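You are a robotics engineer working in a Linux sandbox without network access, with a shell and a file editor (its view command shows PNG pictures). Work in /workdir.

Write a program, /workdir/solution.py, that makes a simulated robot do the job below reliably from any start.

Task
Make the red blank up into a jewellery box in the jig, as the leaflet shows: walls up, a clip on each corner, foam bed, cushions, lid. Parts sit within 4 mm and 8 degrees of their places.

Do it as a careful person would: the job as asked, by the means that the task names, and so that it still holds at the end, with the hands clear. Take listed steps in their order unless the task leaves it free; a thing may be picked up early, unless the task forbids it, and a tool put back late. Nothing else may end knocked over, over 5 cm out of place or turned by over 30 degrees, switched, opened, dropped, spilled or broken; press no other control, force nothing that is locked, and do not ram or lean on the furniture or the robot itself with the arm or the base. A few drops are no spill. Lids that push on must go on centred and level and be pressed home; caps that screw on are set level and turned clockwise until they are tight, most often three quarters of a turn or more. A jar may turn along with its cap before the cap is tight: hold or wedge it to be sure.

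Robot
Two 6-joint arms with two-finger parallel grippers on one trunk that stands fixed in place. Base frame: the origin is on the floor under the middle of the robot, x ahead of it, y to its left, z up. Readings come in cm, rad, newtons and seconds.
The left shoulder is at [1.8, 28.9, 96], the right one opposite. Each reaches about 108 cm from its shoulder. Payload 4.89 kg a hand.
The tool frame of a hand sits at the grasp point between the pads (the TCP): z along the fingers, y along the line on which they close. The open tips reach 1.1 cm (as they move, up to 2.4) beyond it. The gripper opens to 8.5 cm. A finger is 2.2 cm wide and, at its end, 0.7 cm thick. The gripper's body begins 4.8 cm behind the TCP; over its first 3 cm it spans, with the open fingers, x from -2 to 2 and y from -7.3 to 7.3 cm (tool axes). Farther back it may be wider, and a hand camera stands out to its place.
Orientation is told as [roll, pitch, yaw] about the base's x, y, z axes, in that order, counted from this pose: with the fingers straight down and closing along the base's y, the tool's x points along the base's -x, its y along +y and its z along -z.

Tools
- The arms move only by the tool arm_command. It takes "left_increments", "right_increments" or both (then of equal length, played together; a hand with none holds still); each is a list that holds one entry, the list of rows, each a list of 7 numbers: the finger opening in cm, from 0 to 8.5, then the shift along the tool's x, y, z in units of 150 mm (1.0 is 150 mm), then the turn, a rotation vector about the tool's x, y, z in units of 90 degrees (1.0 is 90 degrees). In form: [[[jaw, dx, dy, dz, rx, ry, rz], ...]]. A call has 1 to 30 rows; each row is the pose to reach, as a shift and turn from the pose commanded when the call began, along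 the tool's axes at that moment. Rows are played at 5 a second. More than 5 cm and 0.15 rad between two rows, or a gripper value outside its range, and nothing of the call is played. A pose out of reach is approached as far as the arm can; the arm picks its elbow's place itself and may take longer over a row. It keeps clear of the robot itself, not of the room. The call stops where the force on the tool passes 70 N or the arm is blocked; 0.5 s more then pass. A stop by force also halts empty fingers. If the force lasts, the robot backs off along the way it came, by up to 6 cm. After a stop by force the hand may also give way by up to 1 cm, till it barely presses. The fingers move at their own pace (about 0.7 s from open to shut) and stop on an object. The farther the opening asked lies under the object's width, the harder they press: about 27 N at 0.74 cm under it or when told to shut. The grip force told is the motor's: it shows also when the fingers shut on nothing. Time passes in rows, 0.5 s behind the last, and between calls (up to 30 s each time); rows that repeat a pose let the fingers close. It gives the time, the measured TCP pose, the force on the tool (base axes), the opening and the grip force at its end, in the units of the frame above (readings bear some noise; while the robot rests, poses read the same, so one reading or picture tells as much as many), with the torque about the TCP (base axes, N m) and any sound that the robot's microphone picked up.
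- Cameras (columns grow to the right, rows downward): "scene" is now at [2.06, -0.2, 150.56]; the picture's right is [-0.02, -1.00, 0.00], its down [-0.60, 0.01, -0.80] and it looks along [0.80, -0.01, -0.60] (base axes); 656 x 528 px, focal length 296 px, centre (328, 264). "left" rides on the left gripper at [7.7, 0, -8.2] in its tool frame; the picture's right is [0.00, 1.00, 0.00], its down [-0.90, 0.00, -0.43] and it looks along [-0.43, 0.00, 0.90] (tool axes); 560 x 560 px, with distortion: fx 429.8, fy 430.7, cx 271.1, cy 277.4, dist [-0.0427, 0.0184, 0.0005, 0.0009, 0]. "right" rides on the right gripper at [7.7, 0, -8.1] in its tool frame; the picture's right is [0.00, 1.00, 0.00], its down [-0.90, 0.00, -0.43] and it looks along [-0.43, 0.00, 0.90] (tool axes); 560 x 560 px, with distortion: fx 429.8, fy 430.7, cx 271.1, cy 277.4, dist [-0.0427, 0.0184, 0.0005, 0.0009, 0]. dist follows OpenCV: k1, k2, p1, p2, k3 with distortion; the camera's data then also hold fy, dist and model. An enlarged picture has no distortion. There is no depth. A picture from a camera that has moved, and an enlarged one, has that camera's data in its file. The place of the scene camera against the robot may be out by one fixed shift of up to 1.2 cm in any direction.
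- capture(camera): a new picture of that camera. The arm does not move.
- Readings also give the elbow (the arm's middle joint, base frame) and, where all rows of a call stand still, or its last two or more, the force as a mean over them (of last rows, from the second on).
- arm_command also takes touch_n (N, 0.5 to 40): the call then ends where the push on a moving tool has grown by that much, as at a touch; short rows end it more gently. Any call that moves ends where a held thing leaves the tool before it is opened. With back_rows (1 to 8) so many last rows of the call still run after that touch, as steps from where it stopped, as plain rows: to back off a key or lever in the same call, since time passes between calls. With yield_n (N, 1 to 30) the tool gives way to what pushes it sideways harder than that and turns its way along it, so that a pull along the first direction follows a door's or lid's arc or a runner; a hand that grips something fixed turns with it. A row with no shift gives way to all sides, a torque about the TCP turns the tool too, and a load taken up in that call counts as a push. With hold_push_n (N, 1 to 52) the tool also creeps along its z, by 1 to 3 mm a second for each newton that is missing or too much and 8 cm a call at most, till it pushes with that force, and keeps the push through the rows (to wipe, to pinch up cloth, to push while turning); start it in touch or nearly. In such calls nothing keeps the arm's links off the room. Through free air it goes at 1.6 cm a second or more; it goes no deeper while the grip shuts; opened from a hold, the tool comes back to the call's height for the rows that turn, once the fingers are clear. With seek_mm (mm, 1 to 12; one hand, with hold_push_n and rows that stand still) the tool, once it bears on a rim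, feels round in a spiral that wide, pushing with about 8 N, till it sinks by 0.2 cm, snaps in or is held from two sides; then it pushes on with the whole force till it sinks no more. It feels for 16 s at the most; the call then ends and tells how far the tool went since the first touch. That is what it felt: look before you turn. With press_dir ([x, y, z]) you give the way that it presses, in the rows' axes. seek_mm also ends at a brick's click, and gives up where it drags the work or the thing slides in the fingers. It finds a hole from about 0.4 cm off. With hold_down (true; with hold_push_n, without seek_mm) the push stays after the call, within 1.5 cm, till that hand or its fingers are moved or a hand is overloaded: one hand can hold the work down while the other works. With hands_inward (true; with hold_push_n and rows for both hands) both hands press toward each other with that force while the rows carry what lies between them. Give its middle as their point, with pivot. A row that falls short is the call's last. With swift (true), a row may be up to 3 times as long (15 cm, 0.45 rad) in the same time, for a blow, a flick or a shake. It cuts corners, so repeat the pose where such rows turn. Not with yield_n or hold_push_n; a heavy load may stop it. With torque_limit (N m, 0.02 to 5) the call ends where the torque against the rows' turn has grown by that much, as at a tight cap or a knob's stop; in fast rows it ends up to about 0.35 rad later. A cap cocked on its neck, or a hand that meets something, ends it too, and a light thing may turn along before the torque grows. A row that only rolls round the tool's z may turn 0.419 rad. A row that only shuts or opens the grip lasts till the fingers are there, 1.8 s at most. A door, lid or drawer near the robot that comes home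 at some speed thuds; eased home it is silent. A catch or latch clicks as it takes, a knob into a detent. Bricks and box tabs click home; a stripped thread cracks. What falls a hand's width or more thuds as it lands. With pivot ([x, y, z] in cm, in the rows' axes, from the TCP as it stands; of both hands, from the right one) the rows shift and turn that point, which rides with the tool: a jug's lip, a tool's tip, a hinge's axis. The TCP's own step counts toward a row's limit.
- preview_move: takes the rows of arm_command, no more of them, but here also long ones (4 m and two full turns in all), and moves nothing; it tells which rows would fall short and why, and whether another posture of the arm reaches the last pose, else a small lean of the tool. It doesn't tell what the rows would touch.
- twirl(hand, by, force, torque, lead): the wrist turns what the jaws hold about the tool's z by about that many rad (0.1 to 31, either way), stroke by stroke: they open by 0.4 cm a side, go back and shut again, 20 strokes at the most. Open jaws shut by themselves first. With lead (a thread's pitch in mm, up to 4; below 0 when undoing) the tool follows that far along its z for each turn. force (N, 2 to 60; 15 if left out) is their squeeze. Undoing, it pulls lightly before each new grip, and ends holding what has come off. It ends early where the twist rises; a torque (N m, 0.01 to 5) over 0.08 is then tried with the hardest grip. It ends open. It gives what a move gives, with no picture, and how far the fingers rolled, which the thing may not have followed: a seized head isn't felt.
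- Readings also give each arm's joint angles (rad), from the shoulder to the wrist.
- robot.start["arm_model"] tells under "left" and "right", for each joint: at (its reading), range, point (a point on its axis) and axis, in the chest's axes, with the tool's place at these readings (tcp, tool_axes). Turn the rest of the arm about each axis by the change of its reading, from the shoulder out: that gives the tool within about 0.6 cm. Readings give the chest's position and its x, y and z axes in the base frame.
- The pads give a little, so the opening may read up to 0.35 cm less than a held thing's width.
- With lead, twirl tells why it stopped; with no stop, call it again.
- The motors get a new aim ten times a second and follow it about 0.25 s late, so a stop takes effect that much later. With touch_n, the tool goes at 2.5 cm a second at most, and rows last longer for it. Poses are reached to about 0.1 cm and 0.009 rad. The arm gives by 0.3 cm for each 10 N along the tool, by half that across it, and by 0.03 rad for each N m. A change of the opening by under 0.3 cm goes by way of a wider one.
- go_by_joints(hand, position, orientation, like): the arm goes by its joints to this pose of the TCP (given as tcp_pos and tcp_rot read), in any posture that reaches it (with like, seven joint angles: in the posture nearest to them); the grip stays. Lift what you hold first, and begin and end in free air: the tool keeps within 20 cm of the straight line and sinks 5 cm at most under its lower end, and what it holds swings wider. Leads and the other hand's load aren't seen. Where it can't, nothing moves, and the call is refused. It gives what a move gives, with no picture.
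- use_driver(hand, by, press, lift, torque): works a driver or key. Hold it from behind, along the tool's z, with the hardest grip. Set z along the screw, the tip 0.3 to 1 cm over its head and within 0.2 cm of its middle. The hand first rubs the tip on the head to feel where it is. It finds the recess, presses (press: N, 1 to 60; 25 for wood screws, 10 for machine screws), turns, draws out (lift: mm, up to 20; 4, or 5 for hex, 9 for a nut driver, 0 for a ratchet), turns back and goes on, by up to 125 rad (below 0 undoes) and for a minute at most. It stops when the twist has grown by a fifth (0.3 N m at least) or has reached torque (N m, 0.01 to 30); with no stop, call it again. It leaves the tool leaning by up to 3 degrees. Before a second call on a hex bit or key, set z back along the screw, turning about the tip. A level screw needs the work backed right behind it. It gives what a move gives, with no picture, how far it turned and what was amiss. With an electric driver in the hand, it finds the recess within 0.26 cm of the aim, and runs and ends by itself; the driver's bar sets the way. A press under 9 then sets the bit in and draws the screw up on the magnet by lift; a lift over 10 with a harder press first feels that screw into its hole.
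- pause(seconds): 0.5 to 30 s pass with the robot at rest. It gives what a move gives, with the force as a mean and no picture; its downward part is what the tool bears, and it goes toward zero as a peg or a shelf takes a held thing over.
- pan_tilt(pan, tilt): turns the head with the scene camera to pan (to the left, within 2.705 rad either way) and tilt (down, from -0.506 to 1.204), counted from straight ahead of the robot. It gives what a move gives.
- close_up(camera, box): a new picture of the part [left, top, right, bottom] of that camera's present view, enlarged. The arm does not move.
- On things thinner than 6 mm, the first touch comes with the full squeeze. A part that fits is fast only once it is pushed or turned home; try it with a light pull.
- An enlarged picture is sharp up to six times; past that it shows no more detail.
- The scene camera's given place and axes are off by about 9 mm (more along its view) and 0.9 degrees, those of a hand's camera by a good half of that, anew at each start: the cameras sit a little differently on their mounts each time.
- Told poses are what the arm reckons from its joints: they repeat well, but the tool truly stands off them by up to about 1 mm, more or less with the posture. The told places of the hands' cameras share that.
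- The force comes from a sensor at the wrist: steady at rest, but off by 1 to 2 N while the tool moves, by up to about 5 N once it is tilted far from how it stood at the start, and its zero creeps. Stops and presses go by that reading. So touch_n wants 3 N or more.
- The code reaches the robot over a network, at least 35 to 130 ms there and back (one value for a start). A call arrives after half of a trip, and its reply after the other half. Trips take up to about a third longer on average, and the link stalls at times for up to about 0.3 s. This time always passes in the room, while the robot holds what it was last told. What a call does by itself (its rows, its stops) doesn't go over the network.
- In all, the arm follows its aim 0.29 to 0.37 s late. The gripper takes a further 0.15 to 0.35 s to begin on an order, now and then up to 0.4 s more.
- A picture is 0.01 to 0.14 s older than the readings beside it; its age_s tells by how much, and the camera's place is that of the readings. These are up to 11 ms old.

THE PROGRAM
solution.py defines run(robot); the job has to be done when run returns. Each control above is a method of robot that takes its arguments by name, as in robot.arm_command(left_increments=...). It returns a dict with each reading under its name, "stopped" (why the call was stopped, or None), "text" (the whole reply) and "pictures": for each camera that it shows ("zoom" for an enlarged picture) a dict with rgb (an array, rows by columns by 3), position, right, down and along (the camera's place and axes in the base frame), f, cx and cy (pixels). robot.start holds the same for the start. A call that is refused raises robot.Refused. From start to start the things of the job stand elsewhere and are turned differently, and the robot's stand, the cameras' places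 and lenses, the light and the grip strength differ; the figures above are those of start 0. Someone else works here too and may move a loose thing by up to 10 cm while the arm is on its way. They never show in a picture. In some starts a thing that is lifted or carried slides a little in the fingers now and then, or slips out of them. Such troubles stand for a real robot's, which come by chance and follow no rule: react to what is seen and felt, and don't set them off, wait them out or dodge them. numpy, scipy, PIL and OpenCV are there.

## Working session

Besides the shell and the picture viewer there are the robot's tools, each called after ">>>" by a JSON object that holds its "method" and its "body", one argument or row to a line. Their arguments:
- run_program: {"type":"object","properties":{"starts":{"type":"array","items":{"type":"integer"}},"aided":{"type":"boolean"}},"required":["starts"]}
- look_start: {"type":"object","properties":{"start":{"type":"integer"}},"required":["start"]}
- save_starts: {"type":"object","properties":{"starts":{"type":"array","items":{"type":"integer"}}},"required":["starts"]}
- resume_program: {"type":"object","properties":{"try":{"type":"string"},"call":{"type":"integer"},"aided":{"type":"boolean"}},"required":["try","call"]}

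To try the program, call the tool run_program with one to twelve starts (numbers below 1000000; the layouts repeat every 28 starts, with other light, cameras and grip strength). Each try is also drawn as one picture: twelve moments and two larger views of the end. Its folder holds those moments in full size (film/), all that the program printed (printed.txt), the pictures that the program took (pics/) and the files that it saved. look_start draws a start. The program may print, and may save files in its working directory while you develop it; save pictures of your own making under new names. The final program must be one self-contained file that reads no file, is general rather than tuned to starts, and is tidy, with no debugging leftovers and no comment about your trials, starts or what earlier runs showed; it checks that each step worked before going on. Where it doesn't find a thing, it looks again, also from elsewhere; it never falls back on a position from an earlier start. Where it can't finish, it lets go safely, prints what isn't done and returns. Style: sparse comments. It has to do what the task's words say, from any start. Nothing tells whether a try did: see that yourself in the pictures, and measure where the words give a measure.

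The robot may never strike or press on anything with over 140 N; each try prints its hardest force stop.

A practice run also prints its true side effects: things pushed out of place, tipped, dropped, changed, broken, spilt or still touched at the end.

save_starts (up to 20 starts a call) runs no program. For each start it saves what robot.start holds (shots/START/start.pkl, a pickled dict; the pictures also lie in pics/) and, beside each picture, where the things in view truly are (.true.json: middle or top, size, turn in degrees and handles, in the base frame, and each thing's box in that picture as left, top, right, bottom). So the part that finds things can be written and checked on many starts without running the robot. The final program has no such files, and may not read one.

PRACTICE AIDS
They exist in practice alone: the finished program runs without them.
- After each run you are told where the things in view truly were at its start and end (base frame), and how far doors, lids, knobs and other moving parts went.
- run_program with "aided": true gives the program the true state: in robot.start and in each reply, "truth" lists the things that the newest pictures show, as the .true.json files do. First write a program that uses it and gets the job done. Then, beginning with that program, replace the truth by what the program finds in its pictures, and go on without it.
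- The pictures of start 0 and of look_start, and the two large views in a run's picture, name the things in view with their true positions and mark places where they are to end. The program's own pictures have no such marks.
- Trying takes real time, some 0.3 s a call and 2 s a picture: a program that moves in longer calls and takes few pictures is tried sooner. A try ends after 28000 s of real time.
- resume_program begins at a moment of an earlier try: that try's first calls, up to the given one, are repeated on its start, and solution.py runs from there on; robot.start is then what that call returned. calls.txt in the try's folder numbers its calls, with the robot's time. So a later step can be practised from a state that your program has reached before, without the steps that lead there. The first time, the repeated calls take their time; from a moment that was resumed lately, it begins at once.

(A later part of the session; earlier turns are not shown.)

```bash
cd /workdir/dev; cat c8_job.py
```

```text
# ---------------------------------------------------------------- the job

FLOOR = 0.32
BOX = blank_shape((pi / 2,) * 4)
PINCH = Grasp(np.eye(3), EZ, 0.2, 0, 1.1)

# How a kind of part may be gripped, and the ways to lay it down on the way, each with what is then still to do.
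Recipe = namedtuple('Recipe', 'kind grasps rests')
Move = namedtuple('Move', 'cost arm grasp target final risk')


def pinch(hinge, along, side, pitch):
    """Tool pose that holds a wall near its crease, bent up by the pitch."""
    z, y = np.array([0, -cos(pitch), -sin(pitch)]), side * np.array([0, -sin(pitch), cos(pitch)])
    return hinge @ pose(EX * along - z * (0.6 + tip_reach(0.2)), np.column_stack([np.cross(y, z), y, z]))


def nearest_half_turn(T, yaw):
    return T @ level((0, 0, 0), pi * round(wrap(yaw - yaw_of(T)) / pi))


class Job(Bench):
    def __init__(self, robot):
        super().__init__(robot)
        sides = [turn(EX * pi / 2), turn(-EY * pi / 2)]
        tipping = [R @ turn(EZ * a) for R in sides for a in (-0.55, 0.55)]
        rests = [(4, np.eye(3))] + [(13, R) for R in sides] + [(16, R) for R in tipping] + [(22, turn(EX * pi))]
        self.clips = Recipe(CLIP, clip_grasps(), rests)

    def loose(self, kind):
        known = [p for p in self.parts if p.kind is kind and not p.fitted]
        return known or [self.search(self.left if kind is LID else self.right, kind)]

    def carry_blank(self, blank, folds):
        """Pinches a wall beside the rails and lays the blank on them."""
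        arm, ground, options = self.right, self.ground(blank), []
        for k, end, side, half in itertools.product(range(4), (1, -1), (1, -1), (0, pi)):
            along, target = end * (HALF[1 - k % 2] - 1.45), self.J @ level((0, 0, RAILS + 0.1), half)
            best = [min((strain(arm, pinch(T @ HINGES[k], along, side, t), PINCH, ground) + t, t) for t in (0.44, 0.56, 0.7, 0.84))
                    for T in (blank.pose, target)]
            options.append((best[0][0] + best[1][0] + apart(blank.pose, target)[1], k, along, side, best[0][1], best[1][1], target))
        cost, k, along, side, first, last, target = min(options, key=lambda option: option[0])
        log('pinch', cost, k, along, side, first, last)
        if cost == np.inf:
            raise Trouble('the blank is out of reach')
        hinge, most = blank.pose @ HINGES[k], min((last + 0.09) / 0.57, 1.05)
        tool = pinch(hinge, along, side, first)
        back = shifted(tool, hinge[:3, :3] @ turn(EX * folds[k]) @ EY * 3.5)
        self.travel(arm, back, self.ground(), jaw=PINCH.opening)
        if arm.move(tool, step=0.8, hold=2, touch_n=8):
            arm.grip(0)
        if not arm.holds(PINCH.width):
            arm.move(back, step=1.5, jaw=PINCH.opening)
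            return
        # The wall springs back: bent this far, it carries the base about level.
        folds[k] = max(folds[k], 0.57 * most - 0.09)
        arm.move(pinch(hinge, along, side, most), swing=0.1, hold=1)
        arm.move(raised(pinch(hinge, along, side, last), 0.8), step=1, swing=0.1)
        load = apply(inv(pinch(pose(), along, side, last)) @ pose(R=turn(EX * (last - folds[k]))) @ inv(HINGES[k]), BLANK.skin[::7])
        tool = pinch(target @ HINGES[k] @ pose(EY * 0.3), along, side, last)
        if self.travel(arm, raised(tool, 1.5), ground, load):
            arm.move(raised(tool, 0.05), step=0.5, hold=2, touch_n=6)
        blank.pose = level((*(arm.pose @ inv(tool) @ target)[:2, 3], target[2, 3]), yaw_of(target))
        blank.shape = blank_shape(folds, unseen=np.flatnonzero(folds))
        arm.grip(1.6)
        arm.move(shifted(arm.aim, -3 * arm.aim[:3, 2]), step=1)

    def slide_blank(self, blank, target):
        """Slides the blank along the rails under the tips of the open fingers."""
        arm, top = self.right, raised(blank.pose, 0.1)
        for lean, half in itertools.product(np.arange(0, 0.6, 0.08), (0, pi)):
            R = target[:3, :3].T @ self.J[:3, :3] @ turn(-EY * lean) @ DOWN @ turn(EZ * half)
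            tool = pose(EZ * 1.1 * sin(lean) - R[:, 2] * tip_reach(8.5), R)
            if all(arm.posture(raised(T @ tool, 3)) for T in (top, target)):
                break
        self.travel(arm, raised(top @ tool, 1.2), self.ground(), jaw=8.5)
        arm.move(raised(top @ tool, -0.4), step=0.5, hold=2)
        pressed = arm.pose
        arm.move(target @ inv(blank.pose) @ arm.aim, step=0.2, swing=0.04, hold=3)
        log('slid', arm.force, (inv(target @ inv(blank.pose) @ pressed) @ arm.pose)[:3, 3])
        arm.move(raised(arm.aim, 2), step=0.7)
        blank.pose = target

    def lay_blank(self, blank):
        arm, folds = self.right, np.zeros(4)
        for _ in range(9):
            yaw = yaw_of(blank.pose)
            self.renew(arm, blank)
            blank.pose = nearest_half_turn(blank.pose, yaw)
            if tilt_of(blank.pose) < 0.1:
                blank.pose = level(blank.pose[:3, 3], yaw_of(blank.pose))
                blank.pose = fit(self.views, blank.shape, blank.pose, [0.5, 0.3, 0.2, 0.1], (1, 1, 0.3, 0.005, 0.005, 0.1))[0]
            target = nearest_half_turn(self.J @ level((0, 0, RAILS + 0.1)), yaw_of(blank.pose))
            off, angle = apart(blank.pose, target)
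            log('blank', (inv(self.J) @ blank.pose)[:3, 3], off, angle, walls())
            if off < 0.3 and angle < 0.035:
                return
            if off < 2.5 and angle < 0.45:
                self.slide_blank(blank, level((*target[:2, 3], blank.pose[2, 3]), yaw_of(target)))
            else:
                self.carry_blank(blank, folds)
        raise Trouble('the blank does not lie square on the jig')

    def raise_walls(self):
        """Presses the blank home, corner by corner: all four walls at once would jam on the rails."""
        arm = self.right
        blank = self.loose(BLANK)[0]
        self.lay_blank(blank)
        blank.shape, blank.pose = BOX, self.J @ level((0, 0, FLOOR - 0.1))
        self.press(arm, self.at(0, 0, RAILS + 0.2), 30, 0.8)
        for x, y in [(2.6, -3.9), (2.6, 3.9), (-2.6, 3.9), (-2.6, -3.9)]:
            for s in (1, -1):
                self.press(arm, self.at(s * x, s * y, RAILS), 45, RAILS - 0.5, -0.2 * s * unit((x, y)))
            if self.press(arm, self.at(0, 0, RAILS), 52, RAILS - FLOOR - 0.1) < RAILS - FLOOR - 0.15:
                continue
            self.press(arm, self.at(0, 0, FLOOR + 0.2), 20, 1)
            views = self.views_of(arm, BLANK, self.at(0, 0, 2), blank)
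            T, agree = fit(views, blank_shape((1.52,) * 4), blank.pose, [0.4, 0.3, 0.2], screens=[(FIXTURE, self.J, -0.05)])
            log('box', agree, (inv(self.J) @ T)[:3, 3], turn_of(T), walls())
            save('box', views, J=self.J, balance=arm.balance)
            if agree > 0.4 and apart(T, blank.pose)[0] < 0.35:
                blank.fitted = True
                return
        raise Trouble('the walls did not go up')

    def stand(self):
        """Targets for laying the lid on the blank's stand, which both hands reach."""
        spot = self.at(-2, 20, RAILS + 0.2)
        x, y, _ = spot - self.right.base
        return [(4, level(spot, atan2(y, x) + yaw), False) for yaw in (0, pi)]

    def next_move(self, part, recipe, seats, tried=()):
        """The best arm, grasp and target for a part: a seat if one grasp takes it there, else a better rest."""
        ground, grasps, rests = self.ground(part), recipe.grasps, recipe.rests
        if len(rests) > 1:
            grasps, rests = grasps + rough_grasps(part.shape, part.pose, ground), rests + [(22, part.pose[:3, :3])]
        best = Move(np.inf, None, None, None, False, np.inf)
        for arm in (self.right, self.left):
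            extra = 2 * (arm is self.left) + 1.5 * (arm is not self.working)
            if best.cost > 7 + extra:
                targets = self.stages(arm, part, rests) if rests else self.stand()
                targets += [(-part.moves, seat, True) for seat in seats if arm is self.right]
                cost, grasp, target = plan(arm, part.pose, grasps, targets, ground, self.J[2, 3] + BOARD, tried)
                if cost + extra < best.cost:
                    best = Move(cost + extra, arm, grasp, *target[1:], grasp.cost + strain(arm, part.pose @ grasp.tool, grasp, ground))
        if best.arm: log('plan', best.cost, best.arm.side, best.final, (inv(self.J) @ best.target)[:3, 3], 'width', best.grasp.width, 'rough' * best.grasp.rough, 'leans', [pi - tilt_of(T @ best.grasp.tool) for T in (part.pose, best.target)], 'strains', [strain(best.arm, T @ best.grasp.tool, best.grasp, ground) for T in (part.pose, best.target)], 'risk', best.risk)
        return best

    def bring(self, part, recipe, seats, fetch=True):
        """Lays a part down anew until one grasp takes it to a seat; with fetch, grips it then."""
        tried, before, arm, shoves = [], None, None, 0
        for _ in range(20):
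            self.renew(arm or (self.left if apply(inv(self.J), part.pose[:3, 3])[1] > 23 else self.right), part)
            _, arm, grasp, target, final, risk = self.next_move(part, recipe, seats, tried)
            if risk + 2 * len(tried) > 6 and shoves < 4 and self.make_room(self.working, part):
                self.review_trays(self.working, part)
                tried, shoves = [], shoves + 1
                continue
            if arm is None:
                break
            if final and not fetch:
                return
            if arm is not self.working:
                continue
            sure, before = before is not None and apart(before, part.pose)[0] < 0.2, part.pose
            tool = self.approach(arm, part, grasp, sure)
            if tool is None:
                continue
            if not self.take(arm, tool, grasp):
                tried.append(tool)
                self.review_trays(arm, part)
            elif final:
                return grasp, target
            else:
                self.set_down(arm, part, grasp, target)
                tried, arm, part.moves = [], None, part.moves + 1
        raise Trouble(f'a {part.kind.name} could not be picked up')

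    def put_aside(self, part, grasp):
        """Lays a part back on the bench after it would not go in."""
        arm, ground = self.right, self.ground(part)
        targets = self.stand() if part.kind is LID else self.stages(arm, part, [(0, np.eye(3))])
        self.set_down(arm, part, grasp, min(targets, key=lambda t: strain(arm, t[1] @ grasp.tool, grasp, ground))[1])

    def seated(self, part, seat):
        """Looks whether a part sits in its seat."""
        part.pose = seat
        views, screens = self.views_of(self.right, part.kind, seat[:3, 3], part), self.screens(seat[:3, 3], part)
        starts = [shifted(seat, step) for step in [(0, 0, 0), *block((-0.12, 0.12), (-0.12, 0.12), (0.05,))]]
        fits = [fit(views, part.shape, T, [0.25, 0.15, 0.1, 0.06], (0.3, 0.3, 0.3, 0.1, 0.1, 0.1), screens=screens)[0] for T in starts]
        support, T = max(((part.kind.support(views, T, screens), T) for T in fits), key=lambda f: f[0])
        off, angle = apart(T, seat)
        log('seated', part.kind.name, support, (T - seat)[:3, 3], angle, err(part.kind, seat), walls())
        save('seated', views, kind=part.kind.name, seat=seat, J=self.J, balance=self.right.balance, screens=[(k.name, p.pose) for p in self.parts if p is not part for k in [p.kind]])
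        part.fitted = part.kind.accepts(*support) and off < 0.32 and angle < 0.11
        if part.fitted:
            part.pose = T
        return part.fitted

    def assemble(self, recipe, seats, insert):
        """Fills all the seats with parts of a kind; seats in one place count as one."""
        arm = self.right
        for _ in range(len(seats) + 6):
            part = min(self.loose(recipe.kind), key=lambda p: tilt_of(p.pose))
            grasp, seat = self.bring(part, recipe, seats)
            if insert(part, grasp, seat):
                if self.seated(part, seat):
                    seats = [other for other in seats if apart(other, seat)[0] > 1]
            elif arm.holds(grasp.width):
                self.put_aside(part, grasp)
            if not seats:
                return
        raise Trouble(f'a {recipe.kind.name} does not sit in its place')

    def push_clip(self, part, grasp, seat):
        """Catches both walls from outside, draws them upright and pushes the clip down over them."""
        arm, outward = self.right, seat[:3, :3] @ (-1, -1, 0)

        def at(out, up):
            return shifted(seat, out * outward + up * EZ)

        held = self.carry(arm, part, grasp, at(0.35, 2.6))
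        if held is None:
            return False
        arm.descend(at(0.35, 1.9) @ inv(held), 0.7)
        caught = arm.move(at(0.35, 1.0) @ inv(held), step=0.25, hold=1, touch_n=4)
        if caught:
            arm.move(at(0, 1.0) @ inv(held), step=0.12, hold=1)
            arm.move(at(0, -0.15) @ inv(held), step=0.2, hold=2, touch_n=7)
        log('pushed', caught, apply(inv(seat), (arm.pose @ held)[:3, 3]), arm.force, walls(arm), err(CLIP, arm.pose @ held))
        if caught:
            self.release(arm, grasp)
            part.pose = seat
            # The walls' spring works the box up out of the jig unless it is pressed home again.
            self.press(arm, self.at(0, 0, FLOOR + 0.4), 15, 0.8)
        return caught

    def lower(self, part, grasp, seat, rim, over=False):
        """Lowers a part into its seat, or over it; where it lands on the rim, shifts it off and tries again."""
        arm, shift = self.right, np.zeros(3)
        held = self.carry(arm, part, grasp, raised(seat, rim + 1.3))
        for attempt in range(8):
            if held is None:
                break
            tool = shifted(seat, shift) @ inv(held)
            arm.descend(raised(tool, rim + 0.5), 0.8)
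            force, torque = arm.force, arm.torque
            arm.move(raised(tool, rim + 0.3), hold=1)
            log('lower', shift, (arm.pose - tool)[:3, 3], err(part.kind, arm.pose @ held) if walls(arm) else '')
            arm.move(raised(tool, -0.15), step=0.25, hold=2, touch_n=4)
            log('   first', (arm.pose - tool)[:3, 3], arm.force - force, arm.torque - torque)
            arm.move(raised(arm.aim, -0.2), hold=3)
            short, push, twist = arm.pose[2, 3] - tool[2, 3], arm.force - force, arm.torque - torque
            log('   more', (arm.pose - tool)[:3, 3], push, twist, walls(arm), err(part.kind, arm.pose @ held))
            if short < 0.3:
                return True
            contact = np.cross(EZ, twist) * 100 / max(push[2], 2)
            shift = shift + np.clip(contact / 3, -1, 1) * (0.12 if over else -0.1)
            arm.move(raised(arm.aim, rim + 1.3 - short), step=0.6, hold=1)
            held = self.in_hand(arm, part.kind, held) if arm.holds(grasp.width) else None
        return False

    def middle(self, height, yaw):
        """A level pose midway between the clips."""
        x, y, _ = np.mean([p.pose[:3, 3] for p in self.parts if p.kind is CLIP and p.fitted], axis=0)
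        return level((x, y, self.J[2, 3] + height), yaw_of(self.J) + yaw)

    def corners(self):
        return [self.J @ level((4.18 * x, 5.68 * y, FLOOR + 2.33), atan2(y, x) + 0.75 * pi) for x in (1, -1) for y in (1, -1)]

    def lay_out_clips(self):
        """Rights the clips beforehand, so that the walls need not stand long without them."""
        while sum(p.kind is CLIP for p in self.parts) < 4:
            self.search(self.right, CLIP)
        for part in self.loose(CLIP):
            move = self.next_move(part, self.clips, self.corners())
            if not move.final or move.risk > 6:
                self.bring(part, self.clips, self.corners(), fetch=False)

    def fit_clips(self):
        self.assemble(self.clips, self.corners(), self.push_clip)
        log('pressed', walls(self.right), [(t['centre'], t['yaw'], t['tilt']) for t in truth('corner clip')])

    def lay_in(self, part, grasp, seat):
        done = self.lower(part, grasp, seat, 3.15 if part.kind is BED else 1.6)
        if done:
            self.release(self.right, grasp)
        return done

    def fit_bed(self):
        recipe = Recipe(BED, handle_grasps(EX, 0.8, 1.8, 1.2, 0.8), [(4, np.eye(3))])
        self.assemble(recipe, [self.middle(FLOOR + 0.8, s * pi / 2) for s in (1, -1)], self.lay_in)

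    def fit_cushions(self):
        bed = next(p.pose for p in self.parts if p.kind is BED and p.fitted)
        bed = level((*bed[:2, 3], self.J[2, 3] + FLOOR), yaw_of(bed))
        recipe = Recipe(CUSHION, cushion_grasps(), [(4, np.eye(3)), (13, turn(EY * pi / 2)), (13, turn(-EY * pi / 2))])
        self.assemble(recipe, [bed @ level((2.75 * s, 0, 1.35), yaw) for s in (1, -1) for yaw in (0, pi)], self.lay_in)

    def close_box(self, part, grasp, seat):
        """Lowers the lid over the clips and presses it home."""
        done = self.lower(part, grasp, seat, 1.35, over=True)
        if done:
            self.right.move(raised(self.right.aim, -0.8), step=0.15, hold=2, touch_n=8)
            log('home', self.right.force, (self.right.pose - seat @ grasp.tool)[:3, 3])
            self.release(self.right, grasp)
        return done

    def fit_lid(self):
        recipe = Recipe(LID, handle_grasps(EY, 2.0, 2.2, 1.6, 0.8), [])
        self.assemble(recipe, [self.middle(FLOOR + 3.33, s * pi / 2) for s in (1, -1)], self.close_box)
        log('END', [(t['name'], t['centre'], t['yaw'], t['tilt']) for t in _LOG['truth'] or [] if t['name'] in NAMES.values()])


def run(robot):
    robot = Spy(robot)
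    job = Job(robot)
    steps = [('walls', job.raise_walls), ('clips', job.fit_clips), ('foam bed', job.fit_bed),
             ('cushions', job.fit_cushions), ('lid', job.fit_lid)]
    try:
        job.find_jig()
        job.survey()
        checkpoint(job, 'survey')
        job.lay_out_clips()
        while steps:
            steps[0][1]()
            log('DONE', steps[0][0], [(t['name'], t['centre'], t['yaw'], t['tilt']) for t in _LOG['truth'] or [] if t['name'] in NAMES.values()] if steps[0][0] == 'cushions' else '')
            checkpoint(job, steps[0][0].replace(' ', ''))
            steps.pop(0)
        print('The box is made up.')
    except Exception as trouble:
        log('FAILED', __import__('traceback').format_exc())
        print(f'Stopped: {trouble}. Not done: {", ".join(name for name, _ in steps)}.')
    job.clear_hands()
```

```bash
cd /workdir/dev; cat c7_bench.py
```

```text
# ---------------------------------------------------------------- looking and handling

SWEEP = [(-4, 17), (-5, 4), (13, 10), (15, -5), (13, -18), (15, -31), (6, -42), (-5, -32), (-5, -15)]
LEFT_SWEEP = [(0, 42), (-4, 26), (12, 32), (8, 54), (-8, 52)]


class Part:
    def __init__(self, kind, T):
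        self.kind, self.shape, self.pose = kind, kind.shape, T
        self.fitted, self.lost, self.moves = False, False, 0


class Tray:
    def __init__(self, shape, T):
        self.shape, self.pose, self.home = shape, T, T


class Bench:
    """The two arms and what they know of the bench."""

    def __init__(self, robot):
        self.left, self.right = Arm(robot, 'left'), Arm(robot, 'right')
        self.J, self.fixed, self.trays, self.parts, self.views = None, [], [], [], []
        self.front = self.end = -np.inf
        self.working = self.left

    def at(self, x, y, z=0.0):
        return apply(self.J, (x, y, z))

    def solids(self, without):
        return [(thing.shape, thing.pose) for thing in self.trays + self.parts if thing is not without]

    def ground(self, without=None):
        return Ground(self.J, self.fixed + self.solids(without))

    def screens(self, point, without=None):
        """The things that may hide a place from a camera."""
        near = [(shape, T) for shape, T in self.solids(without) if shape.depth(apply(inv(T), point)) < 9]
        return [(FIXTURE, self.J, -0.15)] + [(shape, T, -0.05) for shape, T in near]

    def on_table(self, points):
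        q = apply(inv(self.J), points)
        return (q[..., 0] > self.front - 0.5) & (q[..., 0] < 27) & (q[..., 1] > self.end - 0.5) & (q[..., 1] < 62)

    def travel(self, arm, target, ground, load=np.zeros((0, 3)), jaw=None, hold=2):
        """Goes to a pose, no higher over the things on the way than it has to."""
        route = [arm.aim] + arm.spins(arm.aim, target)
        points = np.vstack([hand_points(arm.jaw)[::4], hand_points(arm.jaw if jaw is None else jaw)[::4], load])
        steps = [between(A, B, k) for A, B in zip(route, route[1:]) for k in (0, 0.33, 0.67)] + [target]
        lifts = [(T[2, 3], ground.sunk(apply(T, points), -1).max() + 0.6) for T in steps]
        height = max((z + lift for z, lift in lifts if lift > 0), default=0)
        high = [raised(T, max(height - T[2, 3], 0)) for T in route]
        if high[0][2, 3] > route[0][2, 3]:
            high.insert(0, high[0])
        if high[-1][2, 3] > target[2, 3]:
            high += [high[-1], target]
        arrived = arm.move(*high, step=4.7, swing=0.145, jaw=jaw, hold=hold)
        # Rows are relative, so small errors would add up unless the aim is reset at rest.
        log('   travel', *apart(arm.aim, arm.pose)) if apart(arm.aim, arm.pose)[0] > 0.3 else None
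        arm.aim = arm.pose
        return arrived

    def sight(self, arm, point, distance, ground, lean, spin):
        """The reachable and clear pose nearest to the wanted one that looks at a point."""
        for extra, more in itertools.product((0, 4, 9), (0, 0.1, 0.2, 0.3, 0.45, 0.6)):
            T = arm.sighting(point, distance + extra, lean + more, spin)
            posture = arm.posture(T)
            if posture and posture[0] > 2 and (not ground or ground.sunk(apply(T, hand_points(8.5)[::4]), -1).max() < -0.7):
                return T

    def viewpoints(self, arm, point, kind, ground, count):
        """Poses that show a part well and from different sides."""
        options = []
        marks = point + block((-0.4, 0.4), (-0.4, 0.4), (0.2,)) * kind.radius
        for lean, spin in itertools.product((0.05, 0.3, 0.55), np.linspace(-2.7, 2.7, 9)):
            T = self.sight(arm, point, 20 + 0.9 * kind.radius, ground, lean, spin)
            if T is not None:
                way = unit((T @ arm.mount)[:3, 3] - point)
                blocked = (ground.sunk(marks[:, None] + np.arange(1, 10, 0.15)[:, None] * way) > 0).any(1).mean()
                options.append((way[2] - blocked, way, spin, T))
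        chosen = []
        while options and len(chosen) < count:
            worth = [w + 2 * min([0.6] + [np.linalg.norm(way - other[1]) for other in chosen]) for w, way, _, _ in options]
            chosen.append(options.pop(int(np.argmax(worth))))
        chosen.sort(key=lambda option: option[2])
        now = arm.posture(arm.aim)
        return [option[3] for option in (chosen[::-1] if now and now[1] > 0 else chosen)]

    def shoot(self, arm, poses, ground, point=None, width=None):
        views = []
        if arm is not self.working:
            self.park(self.working)
            self.working = arm
        for T in poses:
            if T is not None:
                self.travel(arm, T, ground, jaw=8.5) if ground else arm.go(T, jaw=8.5, hold=2)
                views.append(arm.look(point, width))
        return views

    def views_of(self, arm, kind, point, part=None, count=3):
        poses = self.viewpoints(arm, point, kind, self.ground(part), count)
        ground = self.ground()
        return self.shoot(arm, poses, ground, point, 2.4 * kind.radius + 3.5)

    def inspect(self, arm, kind, point, part=None):
        """The pose of a part of that kind near a point, or None."""
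        views = self.views = self.views_of(arm, kind, point, part)
        others = [p for p in self.parts if p is not part]
        found = kind.locate(views, point, self.on_table, others, self.screens(point, part), [part.pose] if part else [])
        log('inspect', kind.name, point - self.J[:3, 3], [(f[0], f[1], round(np.degrees(tilt_of(f[2])))) for f in found[:2]], found and err(kind, found[0][2]))
        save('inspect', views, kind=kind.name, point=point, J=self.J, balance=arm.balance, edges=(self.front, self.end))
        if not found or not kind.accepts(*found[0][:2]):
            return None
        # A cushion's top and bottom look alike; one on its side has most likely rolled away from the jig.
        T, top = found[0][2], EZ + 0.3 * unit(point - self.J[:3, 3]) + (0.6 * part.pose[:3, 2] if part else 0)
        return T @ pose(R=DOWN) if kind is CUSHION and T[:3, 2] @ top < 0 else T

    def calibrate(self, arm, J, slack):
        """Fits the jig and the camera's mount to views from all round, and notes the camera's colour cast."""
        ways = [(0.3, -1.6, 27), (0.15, 0, 27), (0.55, 0, 30), (0.3, 1.6, 27), (0.45, 2.8, 27)]
        poses = [self.sight(arm, J[:3, 3], distance, None, lean, spin) for lean, spin, distance in ways]
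        views = self.views = self.shoot(arm, poses, None, J[:3, 3], 24)
        for hunt in (2.5, 1.0, 0.0):
            J, agree = fit(views, JIG, J, [0.4, 0.3, 0.3, 0.2, 0.15, 0.1, 0.1], slack, hunt=hunt, mount=True)
        log('jig', arm.side, agree, J[:3, 3], yaw_of(J))
        save('cal', views, J=J)
        if agree > 0.6:
            arm.balance = grey_balance(views, J)
            return level(J[:3, 3], yaw_of(J))
        arm.mount = arm.told_mount

    def place_jig(self, J):
        self.J, self.fixed = J, [(FIXTURE, J), (BEHIND, J)]

    def park(self, arm):
        target = arm.leaning((50, 1.15 * arm.base[1], 105), 0.2)
        self.travel(arm, target, self.ground(), jaw=8.5) if self.fixed else arm.go(target)

    def find_jig(self):
        """Finds the jig by eye, and its height by touch."""
        arm = self.right
        for x, y in [(80, -10), (80, -32), (78, 10), (62, -12), (92, -15)]:
            views = self.shoot(arm, [self.sight(arm, np.array([x, y, 75.0]), 50, None, 0.45, -2.8)], None)
            match, J = jig_in(views[0], 75.0) if views else (0, None)
            J = self.calibrate(arm, J, (3, 3, 3, 0.001, 0.001, 0.2)) if match > 0.55 else None
            if J is not None:
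                break
        else:
            raise Trouble('the jig was not found')
        self.place_jig(J)
        error = 0.5 - self.press(arm, self.at(0, 0, 0.5), 7, 1.1)
        if abs(error) < 0.5:
            J = fit(self.views, JIG, raised(J, error), [0.5, 0.3, 0.2, 0.1, 0.1], (1, 1, 0.002, 0.001, 0.001, 0.1), mount=True)[0]
            self.place_jig(level(J[:3, 3], yaw_of(J)))
        log('felt', error, self.J[:3, 3], (inv(arm.told_mount) @ arm.mount)[:3, 3])

    def overlook(self, arm, places, distance=34):
        """Wide views from straight above places in the jig's frame."""
        ground = self.ground()
        return self.shoot(arm, [self.sight(arm, self.at(x, y), distance, ground, 0.45, 2.8) for x, y in places], ground)

    def gather(self, arm, views, kind, count, z=0.0):
        """Up to that many parts of a kind that the views hint at, besides the known ones."""
        found = []
        for worth, point in sightings(views, kind, self.J[2, 3] + z, self.on_table, self.parts)[:count + 5]:
            known = [p.pose[:3, 3] for p in self.parts if p.kind is kind]
            if len(found) == count or any(np.linalg.norm((point - q)[:2]) < 0.8 * kind.radius for q in known):
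                continue
            T = self.inspect(arm, kind, point)
            if T is not None and all(np.linalg.norm(T[:3, 3] - q) > 0.5 * kind.radius for q in known):
                found.append(Part(kind, T))
                self.parts.append(found[-1])
        return found

    def survey(self):
        views = self.overlook(self.right, SWEEP)
        self.front, self.end = table_edges(views, self.J)
        self.trays = [Tray(shape, T) for shape, T in trays_in(views, self.J)]
        save('survey', views, J=self.J, balance=self.right.balance)
        for kind, count, z in [(BED, 1, 0), (CUSHION, 2, 0), (CLIP, 4, 0), (BLANK, 1, RAILS)]:
            self.gather(self.right, views, kind, count, z)
        self.calibrate(self.left, self.J, (0.15, 0.15, 0.02, 0.001, 0.001, 0.01))
        self.gather(self.left, self.overlook(self.left, LEFT_SWEEP[:1], 40), LID, 1, 0.7)

    def search(self, arm, kind, near=None):
        """A part of that kind that is not known yet: looks round a place first, then everywhere."""
        sweeps = [(self.right, SWEEP), (self.left, LEFT_SWEEP)][::1 if arm is self.right else -1]
        rounds = [(*sweep, distance) for distance in (34, 27) for sweep in sweeps]
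        if near is not None:
            x, y, _ = apply(inv(self.J), near)
            rounds.insert(0, (arm, [(x, y + 6), (x, y - 6)], 36))
        for eye, places, distance in rounds:
            found = self.gather(eye, self.overlook(eye, places, distance), kind, 1, 0.7)
            if found:
                return found[0]
        raise Trouble(f'a {kind.name} was not found')

    def renew(self, arm, part):
        """Looks where a part is now."""
        others = [p.pose[:3, 3] for p in self.parts if p.kind is part.kind and p is not part]
        T = None if part.lost else self.inspect(arm, part.kind, part.pose[:3, 3], part)
        if T is None or any(np.linalg.norm(T[:3, 3] - q) < 0.5 * part.kind.radius for q in others):
            self.parts.remove(part)
            T = self.search(arm, part.kind, part.pose[:3, 3]).pose
            self.parts[-1] = part
        part.pose, part.lost = T, False

    def approach(self, arm, part, grasp, sure):
        """Brings the open hand before a part; gives the pose to grip it at, or None if it is no longer there."""
        kind, tool = part.kind, part.pose @ grasp.tool
        self.travel(arm, shifted(tool, -6 * tool[:3, 2]), self.ground(), jaw=grasp.opening)
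        views, screens = [arm.look(part.pose[:3, 3], 2.4 * kind.radius + 1.5)], self.screens(part.pose[:3, 3], part)
        T = fit(views, kind.shape, part.pose, [0.25, 0.15, 0.1], (0.03, 0.03, 0.01, 0.003, 0.003, 0.02), screens=screens)[0]
        support = kind.support(views, T, screens)
        log('take', kind.name, support, T[:3, 3] - part.pose[:3, 3], err(kind, T))
        save('take', views, kind=kind.name, T=part.pose, J=self.J, balance=arm.balance)
        if kind.accepts(*support):
            return T @ grasp.tool
        return tool if sure else None

    def take(self, arm, tool, grasp):
        """Grips at a pose; tells whether the fingers hold the part and nothing else."""
        arm.move(shifted(tool, -3 * tool[:3, 2]), step=1.5, hold=1)
        arm.move(tool, step=0.6, hold=2, touch_n=6)
        if apart(arm.pose, tool)[0] < 0.35:
            arm.grip(0 if grasp.rough else grasp.width - 0.8)
            log('gripped', grasp.width, arm.gap, arm.force)
            if arm.holds(grasp.width):
                return True
        self.release(arm, grasp)
        return False

    def release(self, arm, grasp):
        arm.grip(grasp.opening)
        arm.move(shifted(arm.aim, -4 * arm.aim[:3, 2]), step=1.2)

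    def in_hand(self, arm, kind, held):
        """The pose of a part in the hand, where it can only have slid and turned between the pads."""
        view, found = arm.look(apply(arm.pose, held[:3, 3]), 2.4 * kind.radius + 0.5), []
        pad = pose(EZ * (tip_reach(arm.gap) - 0.5))
        # One view hardly tells a clip's shift sideways from a slide down; only the slide is likely.
        slack = (0.04, 0.05, 0.3, 0.003, 0.03, 0.003) if kind is CLIP else (0.3, 0.05, 0.3, 0.003, 0.15, 0.003)
        for angle, hunt in [(0, 0), (0, 0.7)] + [(s * a, 0.7) for a in (0.15, 0.3, 0.5) for s in (1, -1)]:
            T = arm.pose @ pad @ pose(R=turn(EY * angle)) @ inv(pad) @ held
            T = fit([view], kind.shape, T, [0.3, 0.2, 0.12, 0.08, 0.06], slack, arm.pose[:3, :3], hunt=hunt)[0]
            edges = evidence(view, kind.shape, T) / kind.radius
            found.append((edges - 0.2 * hunt - 0.6 * sqrt(abs(angle)) * (2 if kind is CLIP else 1), inv(arm.pose) @ T))
        edges, T = max(found, key=lambda f: f[0])
        T[1, 3] = held[1, 3]
        log('in hand', kind.name, edges, T[:3, 3] - held[:3, 3], turn_of(T @ inv(held)), err(kind, arm.pose @ T))
        save('hand', [view], kind=kind.name, held=held, T=arm.pose @ T, J=self.J, balance=arm.balance)
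        return T if edges > 0.4 else None

    def carry(self, arm, part, grasp, target):
        """Takes a gripped part to a pose; gives its pose in the hand then, or None if it is not seen there."""
        held = inv(grasp.tool)
        self.travel(arm, target @ grasp.tool, self.ground(part), apply(held, part.kind.skin[::3]))
        part.pose, part.lost = arm.pose @ held, not arm.holds(grasp.width)
        return None if part.lost else self.in_hand(arm, part.kind, held)

    def set_down(self, arm, part, grasp, target):
        hover = raised(target, 1.8)
        held = self.carry(arm, part, grasp, hover)
        if arm.holds(grasp.width):
            known = held is not None and not grasp.rough and arm.posture(target @ inv(held))
            if known:
                arm.move(hover @ inv(held), step=1)
            arm.move(raised(arm.aim, -1.8 if known else -2.5), step=0.4, hold=1, touch_n=4)
            part.pose = target
        self.release(arm, grasp)

    def stages(self, arm, part, rests):
        """Targets for laying a part down on a free stretch of the board, in each of the given ways."""
        points = apply(self.J, block(np.arange(-11, 8), np.arange(-36, 40), (BOARD,)))
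        later, now = (np.linalg.norm((points - a.base)[:, :2], axis=1) for a in (self.right, arm))
        worth = (np.minimum(self.ground(part).room(points) - part.kind.radius, 4.5)
                 - 0.1 * abs(later - 72) - 0.3 * np.maximum(now - 82, 0))
        targets = []
        for _ in range(3):
            spot = points[worth.argmax()]
            worth[np.linalg.norm(points - spot, axis=1) < 8] -= 10
            away = unit((spot - self.right.base)[:2])
            for (cost, rest), yaw in itertools.product(rests, np.arange(12) * pi / 6):
                R = turn(EZ * yaw) @ rest
                # On its side, a part is easiest to right with its top toward the arm.
                averted = 1.5 * (R[:2, 2] @ away + np.linalg.norm(R[:2, 2]))
                targets.append((cost + averted, pose(spot - EZ * (part.shape.corners @ R[2]).min(), R), False))
        return targets

    def pointing(self, arm, point, spin=0.0):
        """The most upright pose that puts the lowest edge of the shut finger tips on a point."""
        for lean in np.arange(0.03, 0.8, 0.05):
            T = arm.leaning(point, lean, spin)
            edge = -np.sign(T[2, :2].round(3)) * (1.1, 0.7)
            T = shifted(T, -T[:3, :3] @ (*edge, tip_reach(0)))
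            if all(posture and posture[0] > 1.5 for posture in map(arm.posture, (T, raised(T, 4)))):
                return T

    def press(self, arm, point, force, depth, pull=(0, 0)):
        """Presses on a point with shut fingers, up to a force or a depth; gives how far down they got.

        Sideways the fingers give way, but for a pull that is a share of the push.
        """
        T = self.pointing(arm, point)
        if T is None:
            raise Trouble('the jig is out of reach')
        self.travel(arm, raised(T, 1.5), self.ground(), jaw=0, hold=3)
        zero, push = arm.force, np.zeros(3)
        arm.move(T, step=0.6, hold=1)
        for _ in range(int(2 * depth + force / 5) + 3):
            aside = np.clip(0.025 * (push[:2] + np.multiply(pull, push[2])), -0.3, 0.3) * (push[2] > 4)
            arm.move(shifted(arm.aim, (*aside, -min(0.45, 0.03 * force))), hold=2)
            push, sunk = arm.force - zero, T[2, 3] - arm.pose[2, 3]
            if push[2] > force or sunk > depth or arm.stopped:
                break
        log('press', apply(inv(self.J), point), push, sunk)
        arm.move(shifted(arm.pose, -1.5 * T[:3, 2]), step=1.0)
        return sunk

    def trays_near(self, part, reach):
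        body = apply(part.pose, part.kind.skin)
        return [tray for tray in self.trays if tray.shape is not TRAYS[0] and tray.shape.depth(apply(inv(tray.pose), body)).min() < reach]

    def review_trays(self, arm, part):
        """Looks again at the trays that the hand may have shifted beside a part."""
        for tray in self.trays_near(part, 3.0):
            x, y, _ = apply(inv(self.J), tray.pose[:3, 3])
            views = self.overlook(arm, [(x - 3, y - 4), (x - 3, y + 4)], 30)
            T, agree = fit(views, tray.shape, tray.pose, [0.4, 0.3, 0.25, 0.2], (1, 1, 0.01, 0.001, 0.001, 0.1), hunt=1.5) if views else (None, 0)
            log('tray again', agree, (T - tray.pose)[:3, 3], yaw_of(T) - yaw_of(tray.pose))
            save('tray', views, T=T, old=tray.pose, k=TRAYS.index(tray.shape))
            if agree > 0.3:
                tray.pose = T

    def draw_tray(self, arm, tray, part):
        """Draws a tray a little away from a part beside it; tells whether there was a way to."""
        ground, (*half, high) = self.ground(tray), tray.shape.corners.max(0)
        local = apply(inv(tray.pose), part.pose[:3, 3])[:2]
        k = np.argmax(abs(local) - half)
        way, rim = -np.sign(local[k]) * tray.pose[:3, k], apply(tray.pose, tray.shape.points)
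        others = Ground(self.J, self.fixed + [(t.shape, t.pose) for t in self.trays if t is not tray])
        shifts = [s * way for s in (2.0, 1.5, 1.0) if others.sunk(rim + s * way + 0.5 * EZ, 3).max() < 0
                  and apart(shifted(tray.pose, s * way), tray.home)[0] < 3.3]
        if abs(local[k]) < half[k] or not shifts:
            return False
        options = []
        for across, side, along in itertools.product((0, 1), (1, -1), (-3, 0, 3)):
            spot = np.roll((side * (half[across] - 0.12), along), across)
            for grasp in handle_grasps((EX, EY)[across], high, 0.25, 1.0, 0.5):
                tool = tray.pose @ level((*spot, 0)) @ grasp.tool
                options.append((grasp.cost + sum(strain(arm, T, grasp, ground) for T in (tool, shifted(tool, shifts[0]))), tool, grasp))
        cost, tool, grasp = min(options, key=lambda option: option[0])
        log('draw tray', cost, shifts[0], (inv(tray.pose) @ tool)[:3, 3], grasp.cost)
        if cost > 4:
            return False
        self.travel(arm, shifted(tool, -6 * tool[:3, 2]), self.ground(), jaw=grasp.opening)
        if self.take(arm, tool, grasp):
            arm.move(shifted(arm.aim, shifts[0]), step=0.3, hold=1, touch_n=5)
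            tray.pose = shifted(tray.pose, (arm.pose - tool)[:3, 3] * (1, 1, 0))
            self.release(arm, grasp)
        return True

    def drag(self, arm, part):
        """Drags a part out of a tight spot under the shut fingers; tells whether there was a way to."""
        ground, body = self.ground(part), apply(part.pose, part.kind.skin)
        foot, top = np.array([*part.pose[:2, 3], body[:, 2].min() + 0.2]), body[body[:, 2] > body[:, 2].max() - 0.15]
        spot = top[np.linalg.norm(top - top.mean(0), axis=1).argmin()]
        crowd = cv2.GaussianBlur(np.clip(ground.maps[-2] - foot[2] - 0.3, 0, 2.5), (0, 0), 1.5 / ground.CELL)
        lines = foot + np.arange(0, 6, 0.25)[:, None] * np.array([turn(EZ * k * pi / 24) @ EX for k in range(48)])[:, None]
        free = np.cumprod((abs(ground.sunk(lines, -2) - 0.1) < 0.5) & self.on_table(2 * lines - foot), axis=1)
        cells = ground.cells(lines)
        gain = free * (crowd[tuple(cells[0, 0])] - crowd[cells[..., 0], cells[..., 1]] - 0.03 * np.linalg.norm(lines - foot, axis=2))
        shift, T = lines.reshape(-1, 3)[gain.argmax()] - foot, self.pointing(arm, spot)
        if gain.max() < 0.12 or T is None:
            return False
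        room = min(ground.clearance(apply(shifted(T, k * shift - 0.15 * EZ), hand_points(0))) for k in np.linspace(0, 1, 6))
        log('drag', gain.max(), shift, room, pi - tilt_of(T), apply(inv(part.pose), spot))
        if room <= 0:
            return False
        self.travel(arm, raised(T, 1.5), self.ground(), jaw=0, hold=3)
        arm.move(raised(T, -0.4), step=0.25, hold=1, touch_n=3)
        arm.move(raised(arm.aim, -0.15), shifted(arm.aim, shift - 0.15 * EZ), step=0.2, hold=1)
        log('dragged', arm.force, (arm.pose - T)[:3, 3])
        arm.move(raised(arm.aim, 2), step=0.7)
        part.pose = shifted(part.pose, shift / 2)
        return True

    def make_room(self, arm, part):
        return any(self.draw_tray(arm, tray, part) for tray in self.trays_near(part, 1.2)) or self.drag(arm, part)

    def clear_hands(self):
        """Sets down whatever the hands still hold and takes them away."""
        for arm in (self.right, self.left):
            if arm.gap > arm.jaw + 0.12:
                arm.move(raised(arm.aim, -15), step=0.5, touch_n=5)
                arm.grip(arm.gap + 1)
        self.park(self.working)
```

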